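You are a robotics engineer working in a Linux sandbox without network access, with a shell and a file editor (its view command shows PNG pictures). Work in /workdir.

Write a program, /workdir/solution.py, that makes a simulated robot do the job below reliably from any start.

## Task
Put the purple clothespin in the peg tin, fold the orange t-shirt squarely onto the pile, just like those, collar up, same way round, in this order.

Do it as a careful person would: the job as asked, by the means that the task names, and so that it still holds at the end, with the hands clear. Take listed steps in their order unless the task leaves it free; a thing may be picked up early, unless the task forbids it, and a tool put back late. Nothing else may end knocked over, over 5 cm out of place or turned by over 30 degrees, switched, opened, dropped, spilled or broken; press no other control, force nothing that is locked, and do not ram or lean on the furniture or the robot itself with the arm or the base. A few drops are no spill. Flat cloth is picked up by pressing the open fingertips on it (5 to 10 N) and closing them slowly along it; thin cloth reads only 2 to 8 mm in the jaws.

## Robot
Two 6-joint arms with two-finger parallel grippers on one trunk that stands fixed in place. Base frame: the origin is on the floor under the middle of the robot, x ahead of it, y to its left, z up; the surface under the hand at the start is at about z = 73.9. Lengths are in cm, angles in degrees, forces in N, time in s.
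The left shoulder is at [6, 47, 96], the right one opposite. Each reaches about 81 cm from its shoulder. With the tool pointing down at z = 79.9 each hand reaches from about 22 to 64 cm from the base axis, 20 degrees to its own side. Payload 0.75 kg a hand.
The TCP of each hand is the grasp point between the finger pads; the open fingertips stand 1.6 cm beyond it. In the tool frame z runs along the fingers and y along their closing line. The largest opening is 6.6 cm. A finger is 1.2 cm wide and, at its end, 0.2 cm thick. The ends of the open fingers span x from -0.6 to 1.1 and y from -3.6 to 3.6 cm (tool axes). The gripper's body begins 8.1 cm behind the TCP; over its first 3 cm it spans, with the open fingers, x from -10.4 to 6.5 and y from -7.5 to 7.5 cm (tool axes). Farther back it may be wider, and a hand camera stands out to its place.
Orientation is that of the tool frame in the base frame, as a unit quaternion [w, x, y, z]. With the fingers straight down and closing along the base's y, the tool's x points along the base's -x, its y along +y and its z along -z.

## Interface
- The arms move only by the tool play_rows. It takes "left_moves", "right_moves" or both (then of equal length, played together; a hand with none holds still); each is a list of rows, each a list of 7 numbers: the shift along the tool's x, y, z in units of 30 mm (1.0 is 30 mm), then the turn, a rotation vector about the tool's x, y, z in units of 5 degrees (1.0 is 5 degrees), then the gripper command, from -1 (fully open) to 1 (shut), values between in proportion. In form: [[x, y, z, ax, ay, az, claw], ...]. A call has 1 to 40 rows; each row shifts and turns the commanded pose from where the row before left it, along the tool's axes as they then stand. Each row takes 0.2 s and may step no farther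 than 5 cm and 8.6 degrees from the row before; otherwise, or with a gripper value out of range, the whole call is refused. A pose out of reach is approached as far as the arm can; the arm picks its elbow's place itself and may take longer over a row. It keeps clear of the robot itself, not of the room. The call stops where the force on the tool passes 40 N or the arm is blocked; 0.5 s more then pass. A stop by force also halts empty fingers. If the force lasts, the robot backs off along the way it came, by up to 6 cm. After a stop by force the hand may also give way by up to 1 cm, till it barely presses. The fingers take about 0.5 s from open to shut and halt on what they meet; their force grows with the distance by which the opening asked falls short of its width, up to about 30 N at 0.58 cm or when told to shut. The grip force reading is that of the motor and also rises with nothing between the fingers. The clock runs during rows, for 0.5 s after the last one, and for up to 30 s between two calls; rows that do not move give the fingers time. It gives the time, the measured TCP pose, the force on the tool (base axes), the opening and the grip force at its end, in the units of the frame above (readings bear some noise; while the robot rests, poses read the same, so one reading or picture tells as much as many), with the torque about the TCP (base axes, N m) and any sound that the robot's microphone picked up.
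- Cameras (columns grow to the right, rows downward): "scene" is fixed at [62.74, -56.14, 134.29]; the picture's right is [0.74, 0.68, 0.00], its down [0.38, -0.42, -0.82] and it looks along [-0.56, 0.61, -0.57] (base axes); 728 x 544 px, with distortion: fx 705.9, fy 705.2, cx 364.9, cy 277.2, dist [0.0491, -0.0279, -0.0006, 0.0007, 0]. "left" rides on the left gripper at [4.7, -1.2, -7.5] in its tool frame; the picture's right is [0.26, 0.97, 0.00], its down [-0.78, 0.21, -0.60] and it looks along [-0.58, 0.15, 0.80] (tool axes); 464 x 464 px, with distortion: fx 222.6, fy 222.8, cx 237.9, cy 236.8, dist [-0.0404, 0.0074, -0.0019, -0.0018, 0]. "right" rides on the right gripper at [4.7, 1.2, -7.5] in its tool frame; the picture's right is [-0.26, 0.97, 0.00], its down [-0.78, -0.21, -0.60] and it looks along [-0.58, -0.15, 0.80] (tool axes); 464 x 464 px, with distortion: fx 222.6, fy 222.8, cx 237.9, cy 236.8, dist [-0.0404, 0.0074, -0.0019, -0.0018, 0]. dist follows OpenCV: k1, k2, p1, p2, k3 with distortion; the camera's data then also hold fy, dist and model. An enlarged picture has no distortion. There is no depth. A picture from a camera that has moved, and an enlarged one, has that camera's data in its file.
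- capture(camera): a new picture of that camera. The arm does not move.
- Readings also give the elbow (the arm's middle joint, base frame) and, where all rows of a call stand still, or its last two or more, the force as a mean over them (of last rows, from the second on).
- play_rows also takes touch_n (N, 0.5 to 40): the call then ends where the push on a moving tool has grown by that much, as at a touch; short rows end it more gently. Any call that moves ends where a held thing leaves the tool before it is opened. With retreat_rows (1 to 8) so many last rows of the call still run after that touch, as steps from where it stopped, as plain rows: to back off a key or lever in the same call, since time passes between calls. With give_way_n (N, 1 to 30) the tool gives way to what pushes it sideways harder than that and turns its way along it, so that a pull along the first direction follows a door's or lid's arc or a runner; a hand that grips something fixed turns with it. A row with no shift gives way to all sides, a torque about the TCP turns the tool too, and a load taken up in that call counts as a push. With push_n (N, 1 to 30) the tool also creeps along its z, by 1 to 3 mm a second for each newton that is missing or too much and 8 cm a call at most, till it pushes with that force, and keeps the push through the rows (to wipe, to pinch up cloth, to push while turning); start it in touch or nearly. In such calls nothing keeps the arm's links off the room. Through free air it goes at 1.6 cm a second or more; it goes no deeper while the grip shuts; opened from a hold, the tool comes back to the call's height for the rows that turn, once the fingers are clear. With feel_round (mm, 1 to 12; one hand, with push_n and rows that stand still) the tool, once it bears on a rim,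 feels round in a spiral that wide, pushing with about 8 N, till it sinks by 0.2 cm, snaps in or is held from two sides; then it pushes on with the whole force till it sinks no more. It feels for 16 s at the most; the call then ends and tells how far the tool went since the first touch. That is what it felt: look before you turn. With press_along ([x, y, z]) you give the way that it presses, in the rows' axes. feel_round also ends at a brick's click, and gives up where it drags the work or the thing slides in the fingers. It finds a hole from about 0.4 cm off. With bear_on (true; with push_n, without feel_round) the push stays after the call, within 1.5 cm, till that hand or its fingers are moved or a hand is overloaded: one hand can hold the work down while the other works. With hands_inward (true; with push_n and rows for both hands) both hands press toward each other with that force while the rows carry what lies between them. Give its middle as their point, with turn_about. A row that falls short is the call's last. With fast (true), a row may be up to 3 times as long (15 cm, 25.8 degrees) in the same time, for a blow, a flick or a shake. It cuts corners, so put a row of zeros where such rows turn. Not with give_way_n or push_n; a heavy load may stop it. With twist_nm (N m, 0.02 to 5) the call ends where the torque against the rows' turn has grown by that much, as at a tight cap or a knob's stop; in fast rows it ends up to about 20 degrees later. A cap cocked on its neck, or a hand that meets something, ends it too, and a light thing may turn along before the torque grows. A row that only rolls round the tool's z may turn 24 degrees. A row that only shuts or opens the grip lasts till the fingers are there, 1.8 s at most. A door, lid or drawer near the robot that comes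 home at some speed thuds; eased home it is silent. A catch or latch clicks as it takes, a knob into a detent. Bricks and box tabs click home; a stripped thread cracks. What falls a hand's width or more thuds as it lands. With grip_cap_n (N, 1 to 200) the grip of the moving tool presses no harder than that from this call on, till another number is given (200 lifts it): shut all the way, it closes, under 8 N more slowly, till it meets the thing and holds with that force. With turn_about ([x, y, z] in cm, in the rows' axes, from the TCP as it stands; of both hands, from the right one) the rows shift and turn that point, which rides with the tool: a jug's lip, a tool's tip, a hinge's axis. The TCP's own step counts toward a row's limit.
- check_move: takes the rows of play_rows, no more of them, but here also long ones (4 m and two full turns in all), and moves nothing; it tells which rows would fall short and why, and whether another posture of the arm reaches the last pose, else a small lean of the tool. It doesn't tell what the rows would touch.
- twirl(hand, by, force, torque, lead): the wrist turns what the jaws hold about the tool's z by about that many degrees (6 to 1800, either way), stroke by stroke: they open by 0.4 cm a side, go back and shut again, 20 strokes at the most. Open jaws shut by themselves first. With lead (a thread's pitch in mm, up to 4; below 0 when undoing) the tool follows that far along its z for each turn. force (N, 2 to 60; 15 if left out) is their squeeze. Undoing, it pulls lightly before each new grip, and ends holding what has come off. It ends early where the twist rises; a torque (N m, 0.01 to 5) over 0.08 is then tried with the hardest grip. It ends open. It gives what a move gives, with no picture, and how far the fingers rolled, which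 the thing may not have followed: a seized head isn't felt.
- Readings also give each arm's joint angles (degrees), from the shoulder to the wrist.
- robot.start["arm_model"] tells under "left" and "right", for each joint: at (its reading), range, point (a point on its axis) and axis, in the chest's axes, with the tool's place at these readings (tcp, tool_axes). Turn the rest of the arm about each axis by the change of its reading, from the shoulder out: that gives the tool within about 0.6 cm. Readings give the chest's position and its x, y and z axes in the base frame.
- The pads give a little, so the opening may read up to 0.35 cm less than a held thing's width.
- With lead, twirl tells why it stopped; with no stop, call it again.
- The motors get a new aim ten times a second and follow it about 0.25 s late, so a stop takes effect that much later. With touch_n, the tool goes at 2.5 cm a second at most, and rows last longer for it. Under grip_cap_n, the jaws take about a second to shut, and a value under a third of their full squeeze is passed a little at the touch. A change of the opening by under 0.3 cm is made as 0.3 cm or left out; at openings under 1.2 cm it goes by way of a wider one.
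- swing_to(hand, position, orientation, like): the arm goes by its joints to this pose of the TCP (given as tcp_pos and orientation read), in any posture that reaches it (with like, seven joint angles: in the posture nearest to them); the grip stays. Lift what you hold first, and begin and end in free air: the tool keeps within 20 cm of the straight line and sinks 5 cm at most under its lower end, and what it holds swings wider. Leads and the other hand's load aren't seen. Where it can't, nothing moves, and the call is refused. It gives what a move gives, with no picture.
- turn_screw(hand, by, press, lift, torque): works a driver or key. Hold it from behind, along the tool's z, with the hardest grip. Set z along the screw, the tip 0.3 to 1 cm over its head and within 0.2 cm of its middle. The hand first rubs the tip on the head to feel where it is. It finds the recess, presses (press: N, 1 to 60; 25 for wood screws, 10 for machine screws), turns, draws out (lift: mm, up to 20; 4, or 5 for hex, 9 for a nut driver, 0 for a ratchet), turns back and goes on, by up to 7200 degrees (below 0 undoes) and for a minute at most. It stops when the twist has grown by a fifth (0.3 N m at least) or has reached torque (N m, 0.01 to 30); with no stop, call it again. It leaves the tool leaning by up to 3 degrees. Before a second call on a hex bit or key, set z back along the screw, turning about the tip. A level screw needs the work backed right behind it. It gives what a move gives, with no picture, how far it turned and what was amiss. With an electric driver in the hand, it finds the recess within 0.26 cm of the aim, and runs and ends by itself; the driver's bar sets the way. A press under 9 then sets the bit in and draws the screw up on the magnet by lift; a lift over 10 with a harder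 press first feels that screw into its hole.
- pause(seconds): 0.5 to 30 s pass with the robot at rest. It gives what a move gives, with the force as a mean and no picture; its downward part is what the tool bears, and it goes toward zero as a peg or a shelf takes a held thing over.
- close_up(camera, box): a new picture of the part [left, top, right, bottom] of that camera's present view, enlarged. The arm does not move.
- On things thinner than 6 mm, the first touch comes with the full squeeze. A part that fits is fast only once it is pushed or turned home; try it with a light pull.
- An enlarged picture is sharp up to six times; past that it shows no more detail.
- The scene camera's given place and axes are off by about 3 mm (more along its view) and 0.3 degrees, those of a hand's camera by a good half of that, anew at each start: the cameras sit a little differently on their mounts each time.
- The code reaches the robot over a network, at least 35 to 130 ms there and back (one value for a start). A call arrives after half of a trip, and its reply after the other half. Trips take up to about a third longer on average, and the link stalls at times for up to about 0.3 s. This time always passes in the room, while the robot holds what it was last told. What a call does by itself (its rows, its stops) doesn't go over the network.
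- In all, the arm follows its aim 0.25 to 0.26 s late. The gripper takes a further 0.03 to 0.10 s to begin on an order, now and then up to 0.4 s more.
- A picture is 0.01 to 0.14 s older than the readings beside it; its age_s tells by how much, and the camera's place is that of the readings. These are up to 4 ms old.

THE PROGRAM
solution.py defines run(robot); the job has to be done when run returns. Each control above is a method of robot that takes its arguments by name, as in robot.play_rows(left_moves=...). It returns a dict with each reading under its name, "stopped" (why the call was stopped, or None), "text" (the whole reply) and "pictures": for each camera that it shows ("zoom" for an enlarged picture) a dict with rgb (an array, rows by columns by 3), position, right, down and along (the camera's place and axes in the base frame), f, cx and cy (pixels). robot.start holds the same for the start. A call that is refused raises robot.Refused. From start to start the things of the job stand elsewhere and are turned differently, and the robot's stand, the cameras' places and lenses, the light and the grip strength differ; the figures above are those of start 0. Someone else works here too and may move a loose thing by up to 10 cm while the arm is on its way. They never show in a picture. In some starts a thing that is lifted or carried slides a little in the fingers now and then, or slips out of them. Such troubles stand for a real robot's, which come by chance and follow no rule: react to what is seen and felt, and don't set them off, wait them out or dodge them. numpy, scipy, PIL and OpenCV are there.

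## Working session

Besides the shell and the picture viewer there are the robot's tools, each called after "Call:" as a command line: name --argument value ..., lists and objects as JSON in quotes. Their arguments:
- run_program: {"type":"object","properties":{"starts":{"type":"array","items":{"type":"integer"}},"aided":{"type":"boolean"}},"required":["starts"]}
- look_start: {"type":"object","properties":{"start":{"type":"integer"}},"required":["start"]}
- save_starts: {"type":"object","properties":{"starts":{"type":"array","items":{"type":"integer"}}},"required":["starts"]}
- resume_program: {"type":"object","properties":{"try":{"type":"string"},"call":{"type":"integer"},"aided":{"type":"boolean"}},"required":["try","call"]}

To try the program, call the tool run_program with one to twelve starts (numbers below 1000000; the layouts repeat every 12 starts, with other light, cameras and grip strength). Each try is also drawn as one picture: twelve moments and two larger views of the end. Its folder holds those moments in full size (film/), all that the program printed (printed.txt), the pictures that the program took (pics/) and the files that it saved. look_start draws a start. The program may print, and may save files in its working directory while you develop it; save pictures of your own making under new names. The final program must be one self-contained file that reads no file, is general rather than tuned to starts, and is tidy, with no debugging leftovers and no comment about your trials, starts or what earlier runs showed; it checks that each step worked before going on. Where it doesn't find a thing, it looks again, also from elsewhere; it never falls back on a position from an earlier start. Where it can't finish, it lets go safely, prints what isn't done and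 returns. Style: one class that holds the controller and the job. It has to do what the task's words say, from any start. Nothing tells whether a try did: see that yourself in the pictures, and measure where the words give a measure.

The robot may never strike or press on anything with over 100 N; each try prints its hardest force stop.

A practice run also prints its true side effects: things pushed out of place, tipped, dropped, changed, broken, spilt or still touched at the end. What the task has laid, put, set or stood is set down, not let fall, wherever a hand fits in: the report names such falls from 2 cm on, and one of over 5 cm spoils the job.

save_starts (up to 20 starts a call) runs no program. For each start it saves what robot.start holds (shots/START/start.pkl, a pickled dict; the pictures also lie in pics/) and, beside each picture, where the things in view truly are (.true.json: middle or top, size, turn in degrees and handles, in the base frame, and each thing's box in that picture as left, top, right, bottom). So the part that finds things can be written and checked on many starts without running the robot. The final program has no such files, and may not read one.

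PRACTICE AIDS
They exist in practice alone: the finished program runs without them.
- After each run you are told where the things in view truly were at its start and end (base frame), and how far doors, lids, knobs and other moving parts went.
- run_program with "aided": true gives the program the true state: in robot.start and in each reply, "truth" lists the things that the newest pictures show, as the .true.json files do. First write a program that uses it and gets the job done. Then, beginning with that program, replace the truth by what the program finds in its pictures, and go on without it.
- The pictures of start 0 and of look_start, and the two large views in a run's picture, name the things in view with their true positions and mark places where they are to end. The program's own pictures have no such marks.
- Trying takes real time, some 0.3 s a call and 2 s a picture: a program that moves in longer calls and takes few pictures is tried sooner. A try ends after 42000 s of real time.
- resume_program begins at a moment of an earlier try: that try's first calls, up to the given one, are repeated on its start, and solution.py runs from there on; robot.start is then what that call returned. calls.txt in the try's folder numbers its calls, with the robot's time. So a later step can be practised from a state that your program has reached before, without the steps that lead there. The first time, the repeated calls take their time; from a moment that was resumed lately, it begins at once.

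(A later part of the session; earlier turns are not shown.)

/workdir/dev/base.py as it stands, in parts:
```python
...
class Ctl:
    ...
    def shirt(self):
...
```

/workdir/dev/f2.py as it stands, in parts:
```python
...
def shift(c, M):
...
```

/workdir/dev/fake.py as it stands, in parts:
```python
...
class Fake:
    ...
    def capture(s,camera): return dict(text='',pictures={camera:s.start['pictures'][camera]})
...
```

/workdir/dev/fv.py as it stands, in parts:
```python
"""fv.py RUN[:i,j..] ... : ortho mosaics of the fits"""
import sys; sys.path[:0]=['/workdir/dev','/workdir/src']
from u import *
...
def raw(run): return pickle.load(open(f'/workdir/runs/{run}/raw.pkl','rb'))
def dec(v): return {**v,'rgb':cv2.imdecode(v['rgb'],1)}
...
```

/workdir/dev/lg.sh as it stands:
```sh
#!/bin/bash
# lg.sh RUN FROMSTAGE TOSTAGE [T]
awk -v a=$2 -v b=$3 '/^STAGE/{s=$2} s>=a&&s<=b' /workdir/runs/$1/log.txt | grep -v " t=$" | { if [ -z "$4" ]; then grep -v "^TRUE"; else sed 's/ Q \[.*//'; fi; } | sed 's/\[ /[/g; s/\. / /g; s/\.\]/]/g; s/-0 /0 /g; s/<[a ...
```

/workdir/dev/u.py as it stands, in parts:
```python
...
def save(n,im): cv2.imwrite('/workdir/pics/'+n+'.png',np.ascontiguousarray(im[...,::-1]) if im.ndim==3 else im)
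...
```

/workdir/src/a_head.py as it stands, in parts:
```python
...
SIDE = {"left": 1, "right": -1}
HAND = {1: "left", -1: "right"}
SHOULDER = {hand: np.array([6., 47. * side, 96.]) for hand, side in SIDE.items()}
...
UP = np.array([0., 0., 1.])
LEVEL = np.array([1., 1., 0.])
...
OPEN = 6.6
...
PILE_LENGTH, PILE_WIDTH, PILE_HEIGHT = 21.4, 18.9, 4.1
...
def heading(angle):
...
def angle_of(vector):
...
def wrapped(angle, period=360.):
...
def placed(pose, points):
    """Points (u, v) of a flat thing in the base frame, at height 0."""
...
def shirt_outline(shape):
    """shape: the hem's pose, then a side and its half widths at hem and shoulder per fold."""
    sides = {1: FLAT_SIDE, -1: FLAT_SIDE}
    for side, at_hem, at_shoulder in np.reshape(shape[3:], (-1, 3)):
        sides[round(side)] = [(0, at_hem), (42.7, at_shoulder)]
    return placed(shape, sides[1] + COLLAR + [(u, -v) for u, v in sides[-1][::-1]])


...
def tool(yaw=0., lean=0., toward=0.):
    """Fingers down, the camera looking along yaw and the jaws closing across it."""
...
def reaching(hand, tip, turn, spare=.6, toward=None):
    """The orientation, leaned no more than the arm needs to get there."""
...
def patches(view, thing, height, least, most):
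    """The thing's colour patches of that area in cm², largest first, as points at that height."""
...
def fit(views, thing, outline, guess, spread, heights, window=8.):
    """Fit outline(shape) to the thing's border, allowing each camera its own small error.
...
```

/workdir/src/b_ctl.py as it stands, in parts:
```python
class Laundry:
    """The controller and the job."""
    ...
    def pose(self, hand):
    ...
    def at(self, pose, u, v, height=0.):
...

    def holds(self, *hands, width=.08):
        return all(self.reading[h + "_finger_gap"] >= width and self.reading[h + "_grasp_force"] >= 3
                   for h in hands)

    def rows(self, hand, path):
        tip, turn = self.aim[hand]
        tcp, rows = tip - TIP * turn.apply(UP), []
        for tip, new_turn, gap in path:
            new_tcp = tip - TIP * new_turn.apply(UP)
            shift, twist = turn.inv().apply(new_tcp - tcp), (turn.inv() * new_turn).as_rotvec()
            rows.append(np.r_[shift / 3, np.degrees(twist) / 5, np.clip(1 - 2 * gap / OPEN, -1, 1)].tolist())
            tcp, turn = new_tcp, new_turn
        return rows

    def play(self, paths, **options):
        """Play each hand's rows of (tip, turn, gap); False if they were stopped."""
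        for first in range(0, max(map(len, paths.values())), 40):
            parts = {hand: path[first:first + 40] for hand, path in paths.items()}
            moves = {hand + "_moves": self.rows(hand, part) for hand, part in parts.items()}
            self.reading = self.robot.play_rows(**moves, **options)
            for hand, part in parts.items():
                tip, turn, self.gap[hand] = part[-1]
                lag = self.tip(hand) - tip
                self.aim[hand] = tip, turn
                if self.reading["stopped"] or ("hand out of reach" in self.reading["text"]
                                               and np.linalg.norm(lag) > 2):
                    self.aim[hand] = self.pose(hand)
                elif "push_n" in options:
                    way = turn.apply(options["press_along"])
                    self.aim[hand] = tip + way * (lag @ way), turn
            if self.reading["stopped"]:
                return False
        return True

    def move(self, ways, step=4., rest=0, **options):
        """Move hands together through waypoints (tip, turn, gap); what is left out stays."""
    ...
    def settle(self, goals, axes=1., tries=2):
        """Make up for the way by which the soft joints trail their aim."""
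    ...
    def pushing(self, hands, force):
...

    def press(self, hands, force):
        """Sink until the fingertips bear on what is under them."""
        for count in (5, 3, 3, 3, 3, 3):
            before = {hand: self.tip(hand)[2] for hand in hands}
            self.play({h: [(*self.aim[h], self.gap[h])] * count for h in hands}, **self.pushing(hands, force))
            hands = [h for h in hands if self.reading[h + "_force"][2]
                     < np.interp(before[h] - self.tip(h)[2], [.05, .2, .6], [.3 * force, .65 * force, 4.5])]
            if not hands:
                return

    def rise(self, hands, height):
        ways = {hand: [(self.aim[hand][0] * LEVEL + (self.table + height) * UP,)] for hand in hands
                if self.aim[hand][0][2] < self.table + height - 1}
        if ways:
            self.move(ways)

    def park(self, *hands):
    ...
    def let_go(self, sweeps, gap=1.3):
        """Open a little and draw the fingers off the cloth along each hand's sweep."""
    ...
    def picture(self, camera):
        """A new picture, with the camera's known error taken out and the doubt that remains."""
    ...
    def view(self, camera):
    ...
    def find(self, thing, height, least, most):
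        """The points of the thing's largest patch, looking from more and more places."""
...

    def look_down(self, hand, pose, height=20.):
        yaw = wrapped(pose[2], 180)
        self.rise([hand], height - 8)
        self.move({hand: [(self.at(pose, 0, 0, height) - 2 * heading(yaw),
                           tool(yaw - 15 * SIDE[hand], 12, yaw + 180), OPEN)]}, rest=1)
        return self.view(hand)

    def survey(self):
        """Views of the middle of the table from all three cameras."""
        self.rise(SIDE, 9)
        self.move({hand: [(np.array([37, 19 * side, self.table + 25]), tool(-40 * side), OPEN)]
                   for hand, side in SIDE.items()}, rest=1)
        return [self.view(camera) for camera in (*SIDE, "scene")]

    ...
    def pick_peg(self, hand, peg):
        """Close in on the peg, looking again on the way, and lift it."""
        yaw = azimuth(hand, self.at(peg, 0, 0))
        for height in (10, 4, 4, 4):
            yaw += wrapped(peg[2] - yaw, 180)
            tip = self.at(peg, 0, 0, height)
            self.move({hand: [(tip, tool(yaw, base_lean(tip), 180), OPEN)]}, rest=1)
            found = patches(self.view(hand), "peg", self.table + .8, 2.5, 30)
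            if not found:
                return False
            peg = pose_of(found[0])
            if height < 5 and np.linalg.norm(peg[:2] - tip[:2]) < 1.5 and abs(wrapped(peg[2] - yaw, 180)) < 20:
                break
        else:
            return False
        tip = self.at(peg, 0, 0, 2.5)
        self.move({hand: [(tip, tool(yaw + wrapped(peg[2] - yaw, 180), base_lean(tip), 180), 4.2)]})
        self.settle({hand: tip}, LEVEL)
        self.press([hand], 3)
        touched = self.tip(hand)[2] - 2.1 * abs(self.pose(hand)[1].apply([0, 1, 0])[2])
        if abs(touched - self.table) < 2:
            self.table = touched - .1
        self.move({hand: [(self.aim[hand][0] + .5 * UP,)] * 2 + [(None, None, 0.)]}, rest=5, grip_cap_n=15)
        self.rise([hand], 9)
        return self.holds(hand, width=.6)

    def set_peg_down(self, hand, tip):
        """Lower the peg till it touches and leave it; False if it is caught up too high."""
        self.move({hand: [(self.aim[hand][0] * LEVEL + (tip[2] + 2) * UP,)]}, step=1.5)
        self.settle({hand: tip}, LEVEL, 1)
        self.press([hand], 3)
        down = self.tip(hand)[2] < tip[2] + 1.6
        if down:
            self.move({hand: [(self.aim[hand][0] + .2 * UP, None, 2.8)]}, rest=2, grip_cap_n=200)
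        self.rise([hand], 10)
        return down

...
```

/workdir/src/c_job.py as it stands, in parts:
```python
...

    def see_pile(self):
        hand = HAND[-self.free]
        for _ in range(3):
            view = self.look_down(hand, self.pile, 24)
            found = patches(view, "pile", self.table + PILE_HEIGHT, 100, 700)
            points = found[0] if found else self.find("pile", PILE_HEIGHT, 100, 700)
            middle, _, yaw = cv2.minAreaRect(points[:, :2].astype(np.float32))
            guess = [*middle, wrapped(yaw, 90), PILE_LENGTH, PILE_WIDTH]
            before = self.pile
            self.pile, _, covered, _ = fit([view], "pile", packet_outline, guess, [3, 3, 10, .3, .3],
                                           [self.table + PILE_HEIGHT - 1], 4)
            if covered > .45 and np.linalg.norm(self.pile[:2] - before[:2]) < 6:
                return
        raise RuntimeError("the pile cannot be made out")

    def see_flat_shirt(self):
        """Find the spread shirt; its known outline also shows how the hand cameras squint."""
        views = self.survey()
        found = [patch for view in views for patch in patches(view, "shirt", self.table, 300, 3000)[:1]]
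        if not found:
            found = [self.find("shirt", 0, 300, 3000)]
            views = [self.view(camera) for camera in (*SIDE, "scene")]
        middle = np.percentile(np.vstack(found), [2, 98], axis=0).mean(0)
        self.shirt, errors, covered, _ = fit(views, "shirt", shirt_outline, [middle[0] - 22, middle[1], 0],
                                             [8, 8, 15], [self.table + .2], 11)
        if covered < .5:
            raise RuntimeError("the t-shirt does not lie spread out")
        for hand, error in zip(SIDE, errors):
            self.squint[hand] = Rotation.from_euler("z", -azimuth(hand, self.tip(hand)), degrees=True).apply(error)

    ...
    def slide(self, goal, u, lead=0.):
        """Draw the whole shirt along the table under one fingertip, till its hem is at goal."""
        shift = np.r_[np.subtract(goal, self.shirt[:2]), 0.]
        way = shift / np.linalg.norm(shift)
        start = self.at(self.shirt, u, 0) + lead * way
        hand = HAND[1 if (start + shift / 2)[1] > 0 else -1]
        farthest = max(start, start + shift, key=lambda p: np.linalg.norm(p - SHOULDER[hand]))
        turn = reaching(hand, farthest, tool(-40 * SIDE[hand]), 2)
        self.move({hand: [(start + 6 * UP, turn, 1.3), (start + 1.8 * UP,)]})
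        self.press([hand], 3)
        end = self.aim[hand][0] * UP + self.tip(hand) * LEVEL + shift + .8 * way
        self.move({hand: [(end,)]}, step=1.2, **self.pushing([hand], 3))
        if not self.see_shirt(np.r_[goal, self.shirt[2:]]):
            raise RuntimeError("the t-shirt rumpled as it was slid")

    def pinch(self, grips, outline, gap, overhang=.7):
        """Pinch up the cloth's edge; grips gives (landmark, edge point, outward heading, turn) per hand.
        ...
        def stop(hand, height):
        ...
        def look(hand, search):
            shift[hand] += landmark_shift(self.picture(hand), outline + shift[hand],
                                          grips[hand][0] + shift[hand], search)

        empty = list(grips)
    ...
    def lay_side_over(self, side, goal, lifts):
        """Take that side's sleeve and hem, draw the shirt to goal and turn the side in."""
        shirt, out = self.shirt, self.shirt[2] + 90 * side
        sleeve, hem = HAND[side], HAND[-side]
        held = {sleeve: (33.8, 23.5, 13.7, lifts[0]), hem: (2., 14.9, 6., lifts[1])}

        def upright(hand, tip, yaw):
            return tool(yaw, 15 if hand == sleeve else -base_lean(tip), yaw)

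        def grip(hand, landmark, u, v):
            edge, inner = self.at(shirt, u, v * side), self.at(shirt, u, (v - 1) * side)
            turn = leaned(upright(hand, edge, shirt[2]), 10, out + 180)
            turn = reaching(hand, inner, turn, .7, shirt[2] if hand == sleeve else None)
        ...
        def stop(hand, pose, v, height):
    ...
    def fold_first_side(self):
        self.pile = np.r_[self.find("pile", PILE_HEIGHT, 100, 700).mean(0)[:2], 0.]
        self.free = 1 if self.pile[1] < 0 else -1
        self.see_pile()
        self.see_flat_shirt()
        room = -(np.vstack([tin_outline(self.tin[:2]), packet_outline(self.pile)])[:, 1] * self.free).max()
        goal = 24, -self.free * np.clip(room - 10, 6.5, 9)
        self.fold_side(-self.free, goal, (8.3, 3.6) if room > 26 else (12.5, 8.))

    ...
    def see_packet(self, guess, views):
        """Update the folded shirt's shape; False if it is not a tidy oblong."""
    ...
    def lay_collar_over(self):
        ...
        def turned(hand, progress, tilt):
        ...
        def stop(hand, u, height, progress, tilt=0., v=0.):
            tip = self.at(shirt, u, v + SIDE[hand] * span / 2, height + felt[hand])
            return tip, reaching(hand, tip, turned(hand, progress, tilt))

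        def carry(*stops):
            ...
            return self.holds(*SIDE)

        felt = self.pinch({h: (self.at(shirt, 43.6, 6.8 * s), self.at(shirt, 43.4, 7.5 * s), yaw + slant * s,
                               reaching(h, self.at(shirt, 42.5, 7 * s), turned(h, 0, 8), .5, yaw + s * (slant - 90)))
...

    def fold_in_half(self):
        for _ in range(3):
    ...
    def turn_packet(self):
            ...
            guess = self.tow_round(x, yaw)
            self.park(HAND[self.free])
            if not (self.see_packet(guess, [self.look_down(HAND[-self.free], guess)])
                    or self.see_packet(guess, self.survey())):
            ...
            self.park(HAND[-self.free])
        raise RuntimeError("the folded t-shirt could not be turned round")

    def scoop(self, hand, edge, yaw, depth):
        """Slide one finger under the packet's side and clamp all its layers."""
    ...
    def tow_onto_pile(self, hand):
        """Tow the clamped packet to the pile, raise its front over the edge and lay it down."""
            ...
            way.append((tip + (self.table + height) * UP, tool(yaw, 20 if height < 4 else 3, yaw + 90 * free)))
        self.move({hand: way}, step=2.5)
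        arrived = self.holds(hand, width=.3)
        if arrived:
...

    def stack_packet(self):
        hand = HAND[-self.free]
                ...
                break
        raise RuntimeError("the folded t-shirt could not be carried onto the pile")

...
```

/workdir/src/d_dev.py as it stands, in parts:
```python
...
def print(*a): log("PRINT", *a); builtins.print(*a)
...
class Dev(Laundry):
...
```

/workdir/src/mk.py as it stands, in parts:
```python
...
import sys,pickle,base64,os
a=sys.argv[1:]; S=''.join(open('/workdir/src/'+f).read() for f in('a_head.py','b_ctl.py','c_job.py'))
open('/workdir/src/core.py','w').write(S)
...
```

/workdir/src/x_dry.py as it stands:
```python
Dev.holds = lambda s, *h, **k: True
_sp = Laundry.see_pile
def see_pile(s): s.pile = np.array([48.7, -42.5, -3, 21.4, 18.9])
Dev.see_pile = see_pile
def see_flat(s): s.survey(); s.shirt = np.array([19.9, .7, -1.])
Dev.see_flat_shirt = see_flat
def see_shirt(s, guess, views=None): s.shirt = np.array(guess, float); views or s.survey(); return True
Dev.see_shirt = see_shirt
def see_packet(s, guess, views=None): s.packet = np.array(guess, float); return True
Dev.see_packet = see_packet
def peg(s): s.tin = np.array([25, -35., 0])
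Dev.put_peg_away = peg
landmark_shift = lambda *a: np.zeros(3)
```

```bash
cd /workdir; dev/lg.sh 025_start3 1 6 T | grep -v "TRUE [fpr]" | awk '/^TRUE/{t=$0;next} /^STAGE/{print t} {print}' | grep -v "settle\|rise\|survey" | cut -c1-190
```

```text
STAGE 1 fold_first_side call 52 table 74.51 squint w=138
57 look_down t=64.6 | r [52.5 -32.7 97.7] d=[-0.1 -0.1 -0.8] l=12 F=[-4 -2 -1] g=6.58/0
FIT pile [55 -39.2 17.9 21.2 18.7] cov 0.90 out 0.00 guess [54.6 -37.2 17.7]
59 look_down t=66.2 | r [53.2 -39.5 96.8] d=[0.2 0.3 -1.7] l=13 F=[4 2 1] g=6.58/0
FIT pile [53.8 -36.6 16.3 21.1 18.5] cov 0.96 out 0.00 guess [54.7 -37.3 16.5]
FIT shirt [24.4 7.2 1.2] cov 1.00 out 0.00 guess [24.5 6.4 0 ]
65 slide t=71.8 | l [47.6 20.2 75.8] d=[-0.1 -0.5 -0.5] l=0 F=[-2 2 0] g=1.26/0
66 press t=73.4 | l [47.6 20.1 74.8] d=[-0.1 -0.6 -1.5] l=0 F=[-2 1 1] g=1.26/0
67 press t=74.6 | l [47.7 20.1 74.5] d=[0 -0.6 -0.3] l=0 F=[-3 2 4] g=1.26/0
68 slide t=75.9 | l [47.8 22.1 74.5] d=[0.1 -1.6 0 ] l=1 F=[2 -3 6] g=1.23/0
FIT shirt [24.9 9.1 1.6] cov 0.99 out 0.00 guess [24.4 10 1.2]
74 pinch t=82.6 | l [27.7 -6.6 77.2] d=[0.5 -0.1 -0.4] l=5 F=[0 3 0] g=5.99/0 | r [59.3 -14.1 77.3] d=[-0.3 0.3 -0.5] l=17 F=[-3 -2 0] g=5.96/0
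LM [-1.1 -0.1]
LM [0.8 -0.3]
77 pinch t=83.8 | l [28 -7 75.7] d=[0 -0.1 -0.4] l=5 F=[-2 5 1] g=3.3/0 | r [58.5 -14.6 75.3] d=[0 -0.2 -1 ] l=17 F=[2 1 -1] g=3.28/0
78 press t=85.5 | l [28 -7 74.3] d=[0 -0.1 -1.8] l=5 F=[-2 5 1] g=3.3/0 | r [58.6 -14.5 74.8] d=[0.1 0 -1.5] l=18 F=[-8 -5 7] g=3.3/1
79 press t=86.7 | l [28.1 -7.2 74.3] d=[0.3 -0.2 -0.1] l=5 F=[-2 2 8] g=3.33/1
LM [-0.4 -0.2]
LM [0.2 0 ]
82 pinch t=89.2 | l [28.2 -7.3 74.4] d=[0.4 -0.3 0.1] l=5 F=[-2 6 6] g=0.22/30 | r [59 -14.1 74.6] d=[0.3 0.3 -0.2] l=19 F=[-3 -2 6] g=0.17/31
83 pinch t=90.5 | l [28.2 -7.4 75.4] d=[0 -0.1 -1.3] l=5 F=[1 -2 0] g=0.22/30 | r [58.7 -14.2 75 ] d=[-0.3 -0.1 -2 ] l=17 F=[-1 -1 0] g=0.17/30
84 lay_side_over t=94.2 | l [26.8 -21.1 81.5] d=[0.8 0.2 -0.7] l=35 F=[1 0 1] g=0.22/30 | r [57.9 -27.3 84.8] d=[0.1 0.1 -2.2] l=13 F=[3 1 -1] g=0.17/30
86 lay_side_over t=99.3 | l [26.1 -12.1 74.9] d=[0.1 -0.2 -0.8] l=11 F=[1 -2 0] g=0.22/30 | r [58.3 -5 75.6] d=[0.5 0.1 -0.3] l=26 F=[1 0 1] g=0.17/30
89 let_go t=103.6 | l [25.8 -8.3 78.9] d=[-0.1 0.3 -2.6] l=9 F=[0 -1 -2] g=1.32/0 | r [57.3 -2.4 78.1] d=[-0.1 -0.7 -3.2] l=25 F=[0 0 -1] g=1.26/0
FIT shirt [22.7 -9.5 3.3 -1 8.5 11 ] cov 1.00 out 0.00 guess [24 -9 0]
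TRUE orange t-shirt mid [45.8, -4.7, 74.8] own [[24.5 -10 75.9] [21.9 7.5 74.6] [55.9 18 74.6] [58.2 -3.8 76.3]] neck [65.8, -6.5, 74.6] top 76.5
STAGE 2 fold_second_side call 94 table 74.51 squint [-4 0 -2.1] [1.3 -3.1 0.2] w=322
95 pinch t=111.0 | l [55.1 16.5 77 ] d=[-0.1 -0.3 -0.8] l=18 F=[-2 3 1] g=5.99/0 | r [24.1 5.1 77.3] d=[0.5 -0.1 -0.2] l=14 F=[0 0 2] g=5.96/0
LM [-0.5 0.3]
LM [0.5 -0.5]
98 pinch t=112.6 | l [55 16.5 76 ] d=[0.3 -0.6 -0.3] l=18 F=[0 0 2] g=3.3/0 | r [24.3 4.9 75.7] d=[0.3 0.1 -0.3] l=14 F=[1 0 0] g=3.25/0
101 press t=116.1 | l [54.7 17.1 74.9] d=[0 -0.4 -1.4] l=17 F=[-10 5 11] g=3.36/2 | r [24.3 4.9 74.5] d=[0.2 0.1 -1.5] l=14 F=[0 -2 7] g=3.28/0
LM [-0.3 0.2]
LM [-0.2 0.2]
104 pinch t=122.2 | l [55.4 17 74.7] d=[0.3 -0.4 -0.2] l=19 F=[-3 1 7] g=0.17/30 | r [24.4 5 74.5] d=[0.6 0.1 -0.2] l=14 F=[2 3 7] g=0.45/8
105 pinch t=123.6 | l [54.9 17.4 74.8] d=[-0.5 0.3 -2.2] l=16 F=[0 -1 -1] g=0.17/30 | r [24.3 4.2 75.1] d=[0 -0.8 -1.8] l=15 F=[-1 -1 0] g=0.45/8
106 lay_side_over t=125.9 | l [53.2 21.5 81.4] d=[-0.1 -0.2 -1.5] l=14 F=[2 -2 -1] g=0.17/30 | r [22.5 14.7 77.9] d=[1 -0.4 -0.2] l=32 F=[-1 0 0] g=0.45/8
108 lay_side_over t=131.2 | l [54 -2.8 75.7] d=[0.7 0.1 -0.4] l=33 F=[1 -1 2] g=0.17/30 | r [21.7 3.8 75 ] d=[0.2 -0.1 -0.9] l=27 F=[2 3 1] g=0.45/7
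111 let_go t=135.6 | l [53.7 -5.3 77.6] d=[0.1 0.7 -1.8] l=38 F=[0 0 -2] g=1.26/0 | r [21.3 0.4 78.5] d=[-0.3 0.2 -0.9] l=28 F=[2 4 -1] g=1.26/0
FIT shirt [16.8 0.4 -0.9 -1 8.4 10.8 1 6.7 10.8] cov 0.87 out 0.00 guess [19.5 1 0 ]
TRUE orange t-shirt mid [41.0, 0.3, 75.0] own [[18.6 -0.8 74.9] [19 1.9 76.6] [54.9 -2.6 75.8] [53 3.8 75.7]] neck [60.5, 0.2, 74.6] top 77.0
STAGE 3 fold_in_half call 116 table 74.51 squint [-4 0 -2.1] [1.3 -3.1 0.2] w=494
117 pinch t=145.4 | l [59.6 6.9 78.1] d=[0.1 0.3 0.4] l=33 F=[-3 2 1] g=5.94/0 | r [58.9 -7.3 77.9] d=[-0.4 -0.2 0.1] l=33 F=[-3 -1 1] g=5.99/0
LM [-0.1 0.4]
LM [-0.1 0.4]
120 pinch t=147.3 | l [59.6 6.7 77.2] d=[0.2 -0.2 0.9] l=34 F=[1 -1 1] g=3.56/0 | r [58.9 -7 76.5] d=[-0.3 -0.3 0.2] l=33 F=[-4 -3 1] g=3.61/0
122 press t=149.8 | l [59.6 6.8 75.6] d=[0.2 -0.1 -0.6] l=34 F=[0 0 1] g=3.56/0 | r [59 -6.6 75 ] d=[-0.4 -0.2 -1.3] l=33 F=[-3 -2 1] g=3.61/0
123 press t=151.1 | l [59.5 6.8 74.6] d=[0.1 -0.1 -1 ] l=34 F=[0 0 1] g=3.56/0 | r [59.1 -6.5 74.5] d=[-0.2 -0.2 -0.5] l=33 F=[-6 -4 5] g=3.58/0
124 press t=152.3 | l [59.5 6.8 74.4] d=[0.3 0 -0.2] l=34 F=[-8 6 9] g=3.53/0
LM [0.3 0 ]
LM [0.1 0.1]
127 pinch t=154.9 | l [59.7 6.7 74.2] d=[0.5 -0.1 -0.2] l=34 F=[-4 3 7] g=0.14/29 | r [59.2 -6.1 74.3] d=[0 0.2 -0.1] l=34 F=[-3 -1 5] g=0.22/30
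128 pinch t=156.1 | l [59.3 6.9 74.3] d=[-0.4 0.2 -2.3] l=33 F=[-2 0 0] g=0.14/30 | r [58.7 -6.3 74.4] d=[-0.5 -0.2 -2.4] l=33 F=[3 2 -2] g=0.22/30
129 carry t=161.7 | l [32.6 6.6 81.2] d=[0.1 -0.1 -1 ] l=34 F=[1 0 1] g=0.14/30 | r [32.3 -6.4 81.5] d=[0 0.1 -0.7] l=34 F=[1 1 0] g=0.2/30
LM [0 -0.1]
LM [0.8 0 ]
132 carry t=163.7 | l [24 5.6 76.8] d=[1.5 -0.4 0.4] l=37 F=[1 0 0] g=0.14/30 | r [23.4 -7 77.2] d=[1.1 0.3 0.8] l=36 F=[0 0 -1] g=0.2/30 !! rightrm can: row 5 (row 5: the arm would meet the
135 let_go t=166.9 | l [23.5 5.9 76.5] d=[3.3 -1.4 -3.9] l=37 F=[1 -1 0] g=1.62/0 | r [23.4 -7 77.2] d=[3.4 1.5 -3.3] l=36 F=[1 0 -1] g=1.6/0 !! left m can: row 3 (row 3: the arm would meet 
FIT shirt [33.7 -1.5 173.5 19.6 19.8] cov 0.96 out 0.00 guess [32.4 -0.8 179.1]
TRUE orange t-shirt mid [34.7, -1.5, 76.0] own [[24.7 -1.2 75.7] [25.5 1 75.8] [39.4 6.5 75.6] [37.1 -9.6 75.4]] neck [23.2, -0.9, 75.3] top 79.7
STAGE 4 turn_packet call 140 table 74.51 squint [-4 0 -2.1] [1.3 -3.1 0.2] w=700
141 pinch t=174.8 | l [42.1 -2.2 77.1] d=[-0.5 0.3 -0.3] l=10 F=[-2 3 1] g=5.99/0
LM [1 2.1]
143 pinch t=176.4 | l [42.2 -0.7 74.8] d=[-1.4 -0.3 -1.1] l=10 F=[3 -5 1] g=4.62/0
145 press t=178.9 | l [43.9 -0.5 74.8] d=[-0.9 -0.3 -1.1] l=10 F=[-3 3 5] g=4.62/1
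LM [0.6 1.5]
147 pinch t=180.0 | l [43.1 0.8 74.8] d=[-1.1 -0.3 -1.4] l=10 F=[3 -4 1] g=4.59/0
149 press t=182.5 | l [44.1 1 74.8] d=[-1 -0.3 -1.5] l=10 F=[-4 4 6] g=4.62/1
LM [-0.3 1.5]
151 pinch t=183.5 | l [43 2.4 74.8] d=[-0.8 -0.2 -1.4] l=10 F=[4 -4 1] g=4.59/0
154 press t=186.8 | l [44.1 2.4 74.8] d=[-0.9 -0.3 -1.5] l=10 F=[-3 4 5] g=4.62/1
LM [-0.4 1.5]
156 pinch t=188.6 | l [44.2 2.3 74.7] d=[-0.7 -0.4 0 ] l=11 F=[-4 2 7] g=0.34/30
157 pinch t=189.8 | l [43.7 2.7 75.1] d=[-0.5 0.4 -2 ] l=10 F=[3 -4 -1] g=0.34/30
158 tow_round t=198.5 | l [34.2 24.5 76.5] d=[2.7 11.7 -1 ] l=1 F=[2 -1 -2] g=0.31/30
159 tow_round t=201.1 | l [31.1 13.2 76.9] d=[-0.4 0.5 -0.6] l=0 F=[-1 2 0] g=0.31/30
160 let_go t=203.6 | l [28.9 12.9 80 ] d=[-0.4 0.7 -1.6] l=1 F=[0 0 -2] g=2.02/0
162 park t=207.6 | l [35.5 37.6 99.2] d=[-0.5 -0.4 -1.4] l=1 F=[0 -1 -1] g=6.61/0
163 look_down t=210.3 | r [37.6 14.9 94.6] d=[-0.2 -0.2 0.1] l=35 F=[-1 -1 1] g=6.61/0
FIT shirt [40.1 15.6 5.7 17.1 18.3] cov 0.63 out 0.00 guess [39.8 15.6 15 ]
TRUE orange t-shirt mid [38.8, 15.3, 75.8] own [[49 17.7 75.8] [48.8 15.1 75.8] [36.5 6.4 75.5] [34.8 22.4 75.4]] neck [50.0, 17.2, 76.0] top 79.4
STAGE 5 stack_packet call 164 table 74.51 squint [-4 0 -2.1] [1.3 -3.1 0.2] w=1024
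165 scoop t=212.6 | r [41.8 7 78.6] d=[-0.4 0.1 0.4] l=40 F=[0 1 1] g=5.99/0
168 press t=215.9 | r [42.1 6.8 76.7] d=[-0.8 -0.1 -1.5] l=40 F=[-2 -2 2] g=5.99/0
169 press t=217.2 | r [42.3 7 76.4] d=[-0.7 0.1 -0.3] l=40 F=[-3 -3 3] g=5.99/0
170 scoop t=219.2 | r [42.6 11.8 76.3] d=[0.2 -0.4 -0.1] l=41 F=[-2 -4 4] g=5.96/0
171 scoop t=220.8 | r [42 11.1 74.6] d=[-0.7 0.8 0 ] l=41 F=[3 5 5] g=0.76/10
172 tow_onto_pile t=229.5 | r [56.3 -37.1 83.2] d=[-0.4 3.1 3.1] l=4 F=[0 0 0] g=0.7/9
173 tow_onto_pile t=230.5 | r [56.7 -39.5 79.9] d=[0 0.7 -0.2] l=4 F=[0 1 1] g=0.73/9
175 tow_onto_pile t=233.8 | r [56.7 -42.2 85 ] d=[-0.6 0.5 -2.2] l=5 F=[0 0 -1] g=5.01/0
TRUE orange t-shirt mid [52.9, -34.6, 79.8] own [[62.9 -31.6 80.1] [62.3 -34.5 80 ] [51.4 -43.4 79.9] [48.9 -28 77.5]] neck [63.3, -32.4, 80.2] top 84.2
STAGE 6 check_pile call 175 table 74.51 squint [-4 0 -2.1] [1.3 -3.1 0.2] w=1214
177 look_down t=236.1 | r [51.8 -36.8 96.7] d=[-0.1 0.3 -1.8] l=13 F=[-1 0 -1] g=6.61/0
FIT shirt [53.6 -35.3 10.7 19.1 18.8] cov 0.91 out 0.00 guess [53.8 -36.6 16.3]
```

```bash
cd /workdir; cat > dev/cv.py <<'EOF'
"""cv.py [H] RUN:call,call ... : captured pictures by call number"""
import sys; sys.path[:0]=['/workdir/dev','/workdir/src']
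from fv import *
a=sys.argv[1:]; H=int(a.pop(0)) if a[0].isdigit() else 400
rows=[[]];w=0
for x in a:
    run,_,c=x.partition(':'); R={k:v for k,v in raw(run) if isinstance(k,int)}
    for n in map(int,c.split(',')):
        i=dec(R[n]['pic'])['rgb']; i=cv2.resize(i,(int(i.shape[1]*H/i.shape[0]),H),interpolation=cv2.INTER_AREA)
        cv2.putText(i,f'{run} {n}',(3,14),0,.5,(0,0,255),1)
        if w+i.shape[1]>1610: rows.append([]);w=0
        rows[-1].append(i);w+=i.shape[1]
R=[np.hstack(r) for r in rows]; W=max(r.shape[1] for r in R)
save('a',np.vstack([np.pad(r,((0,0),(0,W-r.shape[1]),(0,0))) for r in R]))
EOF
python3 dev/cv.py 025_start1:139,140,147,173 025_start3:130,131,139,164; dev/lg.sh 025_start1 2 6 T | grep "TRUE o\|^13[89]\|^14[1-4]\|STAGE" | uniq | cut -c1-150 | awk '/^TRUE/{t=$0;next} {print t; print; t=""}' | grep -v '^$'
```

```text
STAGE 2 fold_second_side call 97 table 74.13 squint [2.6 -2.9 -0.5] [-1.5 1.7 -1.3] w=434
TRUE orange t-shirt mid [42.1, -0.6, 74.5] own [[20.6 0 76 ] [21.1 2.1 77.3] [54.2 -4.7 75.6] [56.4 0.6 74.8]] neck [61.3, -1.9, 74.0] top 77.3
STAGE 3 fold_in_half call 119 table 74.13 squint [2.6 -2.9 -0.5] [-1.5 1.7 -1.3] w=701
TRUE orange t-shirt mid [43.6, -0.5, 74.6] own [[22 0.3 75.9] [22.5 2.3 77.2] [55.9 -4.6 75.5] [57.7 1 74.6]] neck [62.8, -1.2, 74.2] top 77.2
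138 carry t=181.4 | l [33.4 6.8 81.2] d=[0.1 -0.2 -1 ] l=34 F=[2 -2 0] g=0.1/33 | r [33.2 -6.2 81.9] d=[0.8 -0.4 -0.6] l=33 F=[1 0 1] g=0.24/33
TRUE orange t-shirt mid [40.3, -2.4, 76.1] own [[29.8 -2.1 75.9] [30.4 0 77 ] [46.3 4.1 75.1] [35.8 -4.5 74.7]] neck [32.0, 0.2, 81.5] top 83.8
141 carry t=183.4 | l [27.3 4.7 75.7] d=[0.4 -0.4 -0.7] l=38 F=[1 0 2] g=0.1/33 | r [27 -8 76.1] d=[1 -0.3 -0.6] l=37 F=[1 0 2] g=0.24/34
TRUE orange t-shirt mid [36.3, -3.1, 75.4] own [[27.4 -2.1 75.7] [27.6 -0.2 75.9] [43.3 4.1 74.9] [33.1 -4.6 74.7]] neck [25.4, -1.4, 75.0] top 78.3
142 settle t=184.2 | l [26.8 5.3 75.3] d=[0.2 -0.1 -1.7] l=38 F=[1 -2 -2] g=0.1/33 | r [25.8 -8 75.7] d=[0.7 -0.7 -1.5] l=36 F=[2 2 -2] g=0.24/33
TRUE orange t-shirt mid [35.3, -3.1, 75.4] own [[26.6 -1.9 75.5] [26.8 0.1 75.6] [42.7 3.9 74.9] [32.1 -4.6 74.6]] neck [24.5, -1.2, 74.7] top 78.1
143 settle t=185.0 | l [26.7 5.3 76.1] d=[0 0 -1.8] l=37 F=[0 -1 -1] g=0.1/33 | r [25.7 -8 76.3] d=[0.4 -1 -1.8] l=36 F=[0 1 -3] g=0.24/33
TRUE orange t-shirt mid [35.3, -3.1, 75.4] own [[26.6 -1.9 75.6] [26.7 0 75.8] [42.7 3.9 74.9] [32 -4.6 74.7]] neck [24.3, -1.2, 75.3] top 78.5
144 let_go t=187.4 | l [24.7 6.6 80.4] d=[0.3 -0.1 -1.5] l=38 F=[2 -1 -2] g=1.6/0 | r [24 -8.6 80.5] d=[1.2 -0.5 -1.6] l=36 F=[1 1 -1] g=1.56/0
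TRUE orange t-shirt mid [35.4, -3.1, 75.3] own [[26.6 -1.9 75.7] [26.8 0 76 ] [42.7 3.9 74.9] [32.1 -4.6 74.6]] neck [24.7, -1.2, 74.4] top 78.0
STAGE 4 turn_packet call 149 table 74.13 squint [2.6 -2.9 -0.5] [-1.5 1.7 -1.3] w=1020
TRUE orange t-shirt mid [42.8, 13.2, 75.3] own [[52 16.6 75.8] [52.2 14.1 76.4] [40 3.9 74.8] [45.8 16.4 74.7]] neck [52.7, 14.8, 76.6] top 78.0
STAGE 5 stack_packet call 173 table 74.13 squint [2.6 -2.9 -0.5] [-1.5 1.7 -1.3] w=1290
TRUE orange t-shirt mid [49.5, -47.4, 78.9] own [[59.8 -48.9 79.7] [58.2 -49.1 79.9] [42 -55.3 78.3] [54.4 -45.2 78.9]] neck [59.3, -50.0, 79.9] top 8
STAGE 6 check_pile call 183 table 74.13 squint [2.6 -2.9 -0.5] [-1.5 1.7 -1.3] w=1448
```

View /workdir/pics/a.png

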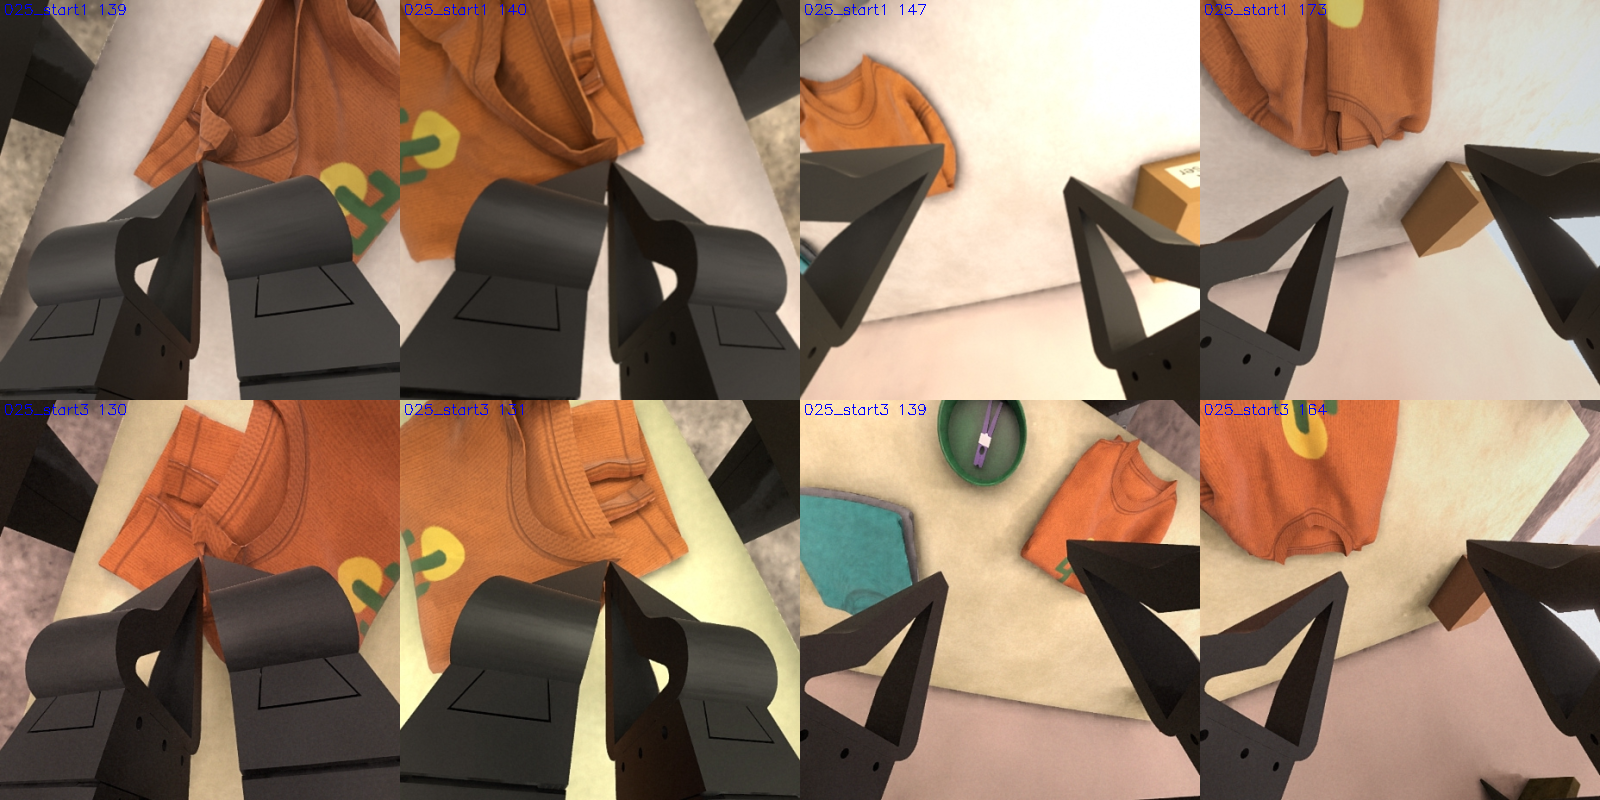

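```bash
cd /workdir; python3 - <<'EOF'
import sys; sys.path[:0]=['dev','src']
from fv import *
for r in('025_start1','025_start3'):
    R=[v for k,v in raw(r) if isinstance(k,int)]
    for t in R[-1]['truth']:
        if 'shirt' in t['name']: print(t)
EOF
cat runs/025_start3/printed.txt; python3 dev/mont.py 520 runs/025_start1/film/11*.png runs/025_start3/film/1[01]*.png runs/025_start3/film/0[678]*.png
```

```text
{'name': 'orange t-shirt', 'centre': [49.5, -47.4, 78.9], 'corners': [[59.0, -55.6, 80.0], [60.7, -39.2, 76.7], [42.8, -37.4, 76.4], [38.2, -53.4, 79.4]], 'top_z': 82.3, 'own_corners': [[59.8, -48.9, 79.7], [58.2, -49.1, 79.9], [42.0, -55.3, 78.3], [54.4, -45.2, 78.9]], 'lies_open': 0.28, 'neck': [59.3, -50.0, 79.9]}
{'name': 'folded child t-shirt', 'centre': [50.0, -51.4, 77.0], 'size': [18.9, 22.9, 2.1], 'yaw': -110.0, 'tilt': 0, 'foot_top_z': [75.9, 78.0]}
{'name': 'folded child t-shirt', 'centre': [49.9, -50.8, 74.8], 'size': [18.9, 22.9, 2.1], 'yaw': -113.0, 'tilt': 0, 'foot_top_z': [73.6, 76.1]}
{'name': 'orange t-shirt', 'centre': [52.9, -34.6, 79.8], 'corners': [[46.5, -44.4, 82.1], [64.6, -40.5, 78.8], [63.0, -24.9, 79.6], [42.8, -26.8, 78.1]], 'top_z': 84.2, 'own_corners': [[62.9, -31.6, 80.1], [62.3, -34.5, 80.0], [51.4, -43.4, 79.9], [48.9, -28.0, 77.5]], 'lies_open': 0.27, 'neck': [63.3, -32.4, 80.2]}
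{'name': 'folded child t-shirt', 'centre': [56.4, -37.0, 77.6], 'size': [18.9, 22.9, 2.1], 'yaw': -71.0, 'tilt': 0, 'foot_top_z': [76.5, 78.6]}
{'name': 'folded child t-shirt', 'centre': [56.0, -35.3, 75.4], 'size': [18.9, 22.9, 2.1], 'yaw': -76.0, 'tilt': 0, 'foot_top_z': [74.2, 76.7]}
```

```bash
cd /workdir; cat > dev/ed.py <<'EOF'
def ed(f,*pairs):
    p='/workdir/src/'+f; s=open(p).read()
    for a,b in zip(pairs[::2],pairs[1::2]):
        if isinstance(a,tuple):
            i=s.index(a[0]); j=s.index(a[1],i+1); s=s[:i]+b+s[j:]
        else:
            assert s.count(a)==1,(s.count(a),a); s=s.replace(a,b)
    open(p,'w').write(s)
EOF
python3 - <<'EOF'
import sys; sys.path.insert(0,'dev')
from ed import ed
ed('b_ctl.py',
('    def holds','    def rows'),'''    def holds(self, *hands, width=.08):
        gaps = [(self.reading[h + "_finger_gap"], self.reading[h + "_grasp_force"]) for h in hands]
        return all(gap >= width and (force >= 3 or gap >= .3) for gap, force in gaps)

''',
'''                    self.aim[hand] = tip + way * (lag @ way), turn
''','''                    self.aim[hand] = tip + way * (lag @ way + .1 * options["push_n"]), turn
                elif lag[2] < 0 or self.reading[hand + "_force"][2] < 2:
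                    self.aim[hand] = tip + (lag[2] - np.clip(lag[2], -.6, .2)) * UP, turn
''',
('    def press','    def rise'),'''    def press(self, hands, force=5):
        """Sink until the fingertips bear on what is under them."""
        for count in [5] + [3] * 9:
            before = {hand: self.tip(hand)[2] for hand in hands}
            self.play({h: [(*self.aim[h], self.gap[h])] * count for h in hands}, **self.pushing(hands, force))
            hands = [h for h in hands if self.reading[h + "_force"][2]
                     < np.interp(before[h] - self.tip(h)[2], [.05, .2, .6], [1.5, 3.5, 4.5])]
            if not hands:
                return

    def ease_off(self, hand, clearance):
        """Rise from a press until the fingertips are just clear."""
        height = self.tip(hand)[2] + clearance
        for step in [.5] + [.3] * 7:
            self.move({hand: [(self.aim[hand][0] + step * UP,)]})
            if self.tip(hand)[2] >= height and self.reading[hand + "_force"][2] < 1.5:
                return

''',
('        self.press([hand], 3)\n        touched','        self.rise([hand], 9)'),'''        self.press([hand])
        touched = self.tip(hand)[2] - 2.1 * abs(self.pose(hand)[1].apply([0, 1, 0])[2])
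        if abs(touched - self.table) < 2:
            self.table = touched - .1
        self.ease_off(hand, .25)
        self.move({hand: [(None, None, 0.)]}, rest=5, grip_cap_n=15)
''',
'''        self.press([hand], 3)
        down =''','''        self.press([hand])
        down =''',
'''            self.move({hand: [(self.aim[hand][0] + .2 * UP, None, 2.8)]}, rest=2, grip_cap_n=200)''',
'''            self.move({hand: [(self.aim[hand][0] + .6 * UP, None, 2.8)]}, rest=2)''',
('    def look_down','    def survey'),'''    def look_down(self, hand, pose, height):
        self.rise([hand], 14)
        self.move({hand: [(self.at(pose, -3, 0, height), tool(pose[2] - 15 * SIDE[hand], -12, pose[2]), OPEN)]}, rest=1)
        return self.view(hand)

''')
ed('c_job.py',
('    def see_pile','    def see_flat'),'''    def see_pile(self):
        hand = HAND[-self.free]
        for _ in range(3):
            views = [self.look_down(hand, self.pile, 24)]
            found = patches(views[0], "pile", self.table + PILE_HEIGHT, 100, 700)
            points = found[0] if found else self.find("pile", PILE_HEIGHT, 100, 700)
            middle, _, yaw = cv2.minAreaRect(points[:, :2].astype(np.float32))
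            guess = [*middle, wrapped(yaw, 90), PILE_LENGTH, PILE_WIDTH]
            views.append(self.look_down(hand, guess, 13))
            self.pile, _, covered, _ = fit(views, "pile", packet_outline, guess, [3, 3, 10, .3, .3],
                                           [self.table + PILE_HEIGHT - 1], 4)
            if covered > .6:
                return
        raise RuntimeError("the pile cannot be made out")

''',
'''        self.press([hand], 3)
        end =''','''        self.press([hand])
        end =''',
'shift + .8 * way','shift + 1.6 * way',
'''            shift[hand] += landmark_shift(self.picture(hand), outline + shift[hand],
                                          grips[hand][0] + shift[hand], search)
''','''            landmark, edge, out, _ = grips[hand]
            seen = landmark_shift(self.picture(hand), outline + shift[hand], landmark + shift[hand], search)
            shift[hand] += heading(out) * (seen @ heading(out)) if landmark is edge else seen
''',
'''{sleeve: (33.8, 23.5, 13.7, lifts[0]), hem: (2., 14.9, 6., lifts[1])}''','''{sleeve: (33.8, 24.8, 14.7, lifts[0]), hem: (2., 14.4, 5.4, lifts[1])}''',
'''        self.see_pile()
        self.see_flat_shirt()
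''','''        self.see_flat_shirt()
        self.see_pile()
        self.see_flat_shirt()
''',
('        felt = self.pinch({h: (self.at(shirt, 43.6','    def fold_in_half'),'''        def grip(hand):
            side, width = SIDE[hand], np.clip(widths[hand][1], 8.3, 10.5)
            edge = self.at(shirt, 46.2 - .38 * width, (width - .6) * side)
            turn = reaching(hand, edge - heading(yaw), turned(hand, 0, 8), .5, yaw + side * (slant - 90))
            return self.at(shirt, 43.3, (width - 1.6) * side), edge, yaw + slant * side, turn

        widths = {HAND[round(side)]: widths for side, *widths in shirt[3:].reshape(-1, 3)}
        felt = self.pinch({hand: grip(hand) for hand in SIDE}, shirt_outline(shirt), 4.)
        if felt is None:
            return None
        span = np.linalg.norm(self.tip("left") - self.tip("right"))
        if not carry((41.5, 5, 0), (40, 14, .2), (38, 23, .4), (31, 23, .55), (24, 20.5, .7, -5),
                     (19, 16, .85, -10), (15.5, 9, 1, -10)):
            carry((34, 12, .5), (42, 4, 0), (42, 2, 0))
            self.let_go({h: 1.5 * heading(yaw + slant * s) for h, s in SIDE.items()}, 2.)
            return None
        drawn = np.r_[placed(shirt, (11, 0))[:2], shirt[2:]]
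        corners = {h: self.at(drawn, 0, s * widths[h][0], .4) for h, s in SIDE.items()}
        hem = np.mean([corner + landmark_shift(self.picture(h), shirt_outline(drawn), corner, 5)
                       for h, corner in corners.items()], 0) - self.at(shirt, 0, 0)
        u, v = hem @ heading(yaw) - 1.3, hem @ heading(yaw + 90)
        carry((u + 1.5, 5, 1, -15, v), (u, 2.2, 1, -20, v))
        self.settle({h: stop(h, u, 2.2, 1, -20, v)[0] for h in SIDE})
        self.let_go({h: 2.4 * heading(yaw + (190 - slant) * s) for h, s in SIDE.items()}, 1.6)
        return np.r_[placed(shirt, (u + 9, v))[:2], yaw + 180, PILE_LENGTH, 18.3]

''',
('            self.park(HAND[self.free])\n            if not (self.see_packet','        raise RuntimeError("the folded t-shirt could not be turned'),'''            if not self.see_packet(guess, self.survey()):
                break
            if abs(wrapped(self.packet[2] - yaw)) < 35:
                return
''',
'''        self.press([hand], 3)
        self.move({hand: [(self.aim[hand][0] + (depth''','''        self.press([hand], 4)
        self.move({hand: [(self.aim[hand][0] + (depth''',
('        for _ in range(3):\n            packet = self.packet','        raise RuntimeError("the folded t-shirt could not be carried'),'''        for _ in range(3):
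            packet = self.packet
            self.park(HAND[self.free])
            edge = self.at(packet, 10 - packet[3] / 2, -self.free * packet[4] / 2)
            if self.scoop(hand, edge, packet[2], 2.8) and self.tow_onto_pile(hand):
                return
            if not self.see_packet(np.r_[self.tip(hand)[:2] + [0, 12 * self.free], packet[2:]], self.survey()):
                break
''',
'self.press([hand], 3)\n                self.move','self.press([hand])\n                self.move',
'''        self.move({hand: way}, step=2.5)
''','''        self.tow(hand, way)
''',
'''    def stack_packet''','''    def tow(self, hand, way):
        self.move({hand: way}, step=2.5)

    def stack_packet''')
ed('a_head.py','sides[round(side)] = [(0, at_hem), (42.7, at_shoulder)]','sides[round(side)] = [(0, at_hem), (46.3 - .38 * at_shoulder, at_shoulder)]')
EOF
cat > src/x_look.py <<'EOF'
def tow(s, hand, way):
    s.robot.capture(camera=hand)
    s.move({hand: way[:7]}, step=2.5)
    s.move({hand: way[7:13]}, step=2.5)
    d = angle_of(s.pile[:2] - SHOULDER["left"][:2]); far = np.linalg.norm(s.pile[:2] - SHOULDER["left"][:2])
    tip = SHOULDER["left"] * LEVEL + min(71, far - 42) * heading(d) + (s.table + 40) * UP
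    s.move({"left": [(np.array([38, 30, s.table + 34]), tool(d + 100, 30, d)), (tip, tool(d + 160, 60, d))]}, rest=1)
    for a, b in ((13, 13), (13, 16), (16, 19), (19, 22)):
        if b > a: s.move({hand: way[a:b]}, step=2.5)
        for c in ("left", "right", "scene"): s.robot.capture(camera=c)
Dev.tow = tow
def check_pile(s):
    s.robot.capture(camera="left"); Laundry.check_pile(s); s.robot.capture(camera="left"); s.robot.capture(camera="scene")
Dev.check_pile = check_pile
EOF
cat src/x_dry.py src/x_look.py > src/x_t.py; X=x_t.py python3 src/mk.py dev; python3 dev/fake.py 7; tail -32 /tmp/log.txt | grep -v "t=$"|cut -c1-150; grep -n "def joints" -A32 dev/base.py
```

```text
89 scoop<stack_packet t=0.0 | r [44.1 2.2 77.8] d=[ 0. -0.1 0.2] l=40 F=[0 0 0] g=6.0/0
90 press<scoop t=0.0 | r [44.1 2.2 77.8] d=[ 0. -0.1 0.2] l=40 F=[0 0 4] g=6.0/0
91 scoop<stack_packet t=0.0 | r [42.7 7.3 77.8] d=[ 0. -0.1 0.4] l=40 F=[0 0 3] g=6.0/0
92 scoop<stack_packet t=0.0 | r [43.2 5.4 76.2] d=[ 0. -0.1 0.3] l=40 F=[0 0 0] g=0.3/0
94 tow<tow_onto_pile t=0.0 | r [ 53.5 -11.7 76.9] d=[ 0. -0.1 0.2] l=20 F=[0 0 0] g=0.3/0
95 tow<tow_onto_pile t=0.0 | r [ 55.2 -28.1 86. ] d=[ 0. -0.1 0.2] l=3 F=[0 0 0] g=0.3/0
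96 tow<tow_onto_pile t=0.0 | l [ 30.7 -4.5 114.1] d=[0. 0.1 0.2] l=60 F=[0 0 0] g=6.6/0
100 tow<tow_onto_pile t=0.0 | r [ 50.3 -35.8 86.7] d=[ 0. -0.1 0.2] l=3 F=[0 0 0] g=0.3/0
104 tow<tow_onto_pile t=0.0 | r [ 48.9 -43.2 84.9] d=[ 0. -0.1 0.2] l=3 F=[0 0 0] g=0.3/0
108 tow<tow_onto_pile t=0.0 | r [ 48. -47.6 79.7] d=[ 0. -0.1 0.2] l=3 F=[0 0 0] g=0.3/0
112 tow_onto_pile<stack_packet t=0.0 | r [ 47.9 -49.6 86.7] d=[ 0. -0.1 0.2] l=3 F=[0 0 0] g=5.0/0
STAGE 6 check_pile call 112 table 73.9 squint w=1
114 rise<look_down t=0.0 | r [ 47.9 -49.6 88.1] d=[ 0. -0.1 0.2] l=3 F=[0 0 0] g=5.0/0
115 look_down<check_pile t=0.0 | r [ 45.7 -42.4 98.1] d=[ 0. -0.1 0.2] l=12 F=[0 0 0] g=6.6/0
FIT shirt [ 48.7 -42.5 -3. 21.4 18.9] cov 0.00 out 0.00 guess [ 48.7 -42.5 -3. ]
136:def joints(h, tip, R):
137-    w = np.asarray(tip) - (20 + TIP) * R.apply(UP) - SHOULDER[h]
138-    r, d = np.hypot(w[0], w[1]), np.linalg.norm(w); q1 = np.degrees(np.arctan2(w[1], w[0])); e = np.arctan2(w[2], r)
139-    up = e + np.arccos(np.clip((30.6**2 + d*d - 900) / (61.2 * d), -1, 1)); fo = e - np.arccos(np.clip((900 + d*d - 30.6**2) / (60 * d), -1, 1))
140-    f = heading(q1) * np.cos(fo) + UP * np.sin(fo); a = heading(q1 + 90)
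141-    M = Rot.from_matrix(np.array([np.cross(a, f), a, f]).T).inv() * R
142-    return np.array([q1, 78.76 - np.degrees(up), 11.24 + np.degrees(up - fo), *M.as_euler("ZYZ", degrees=True)])
```

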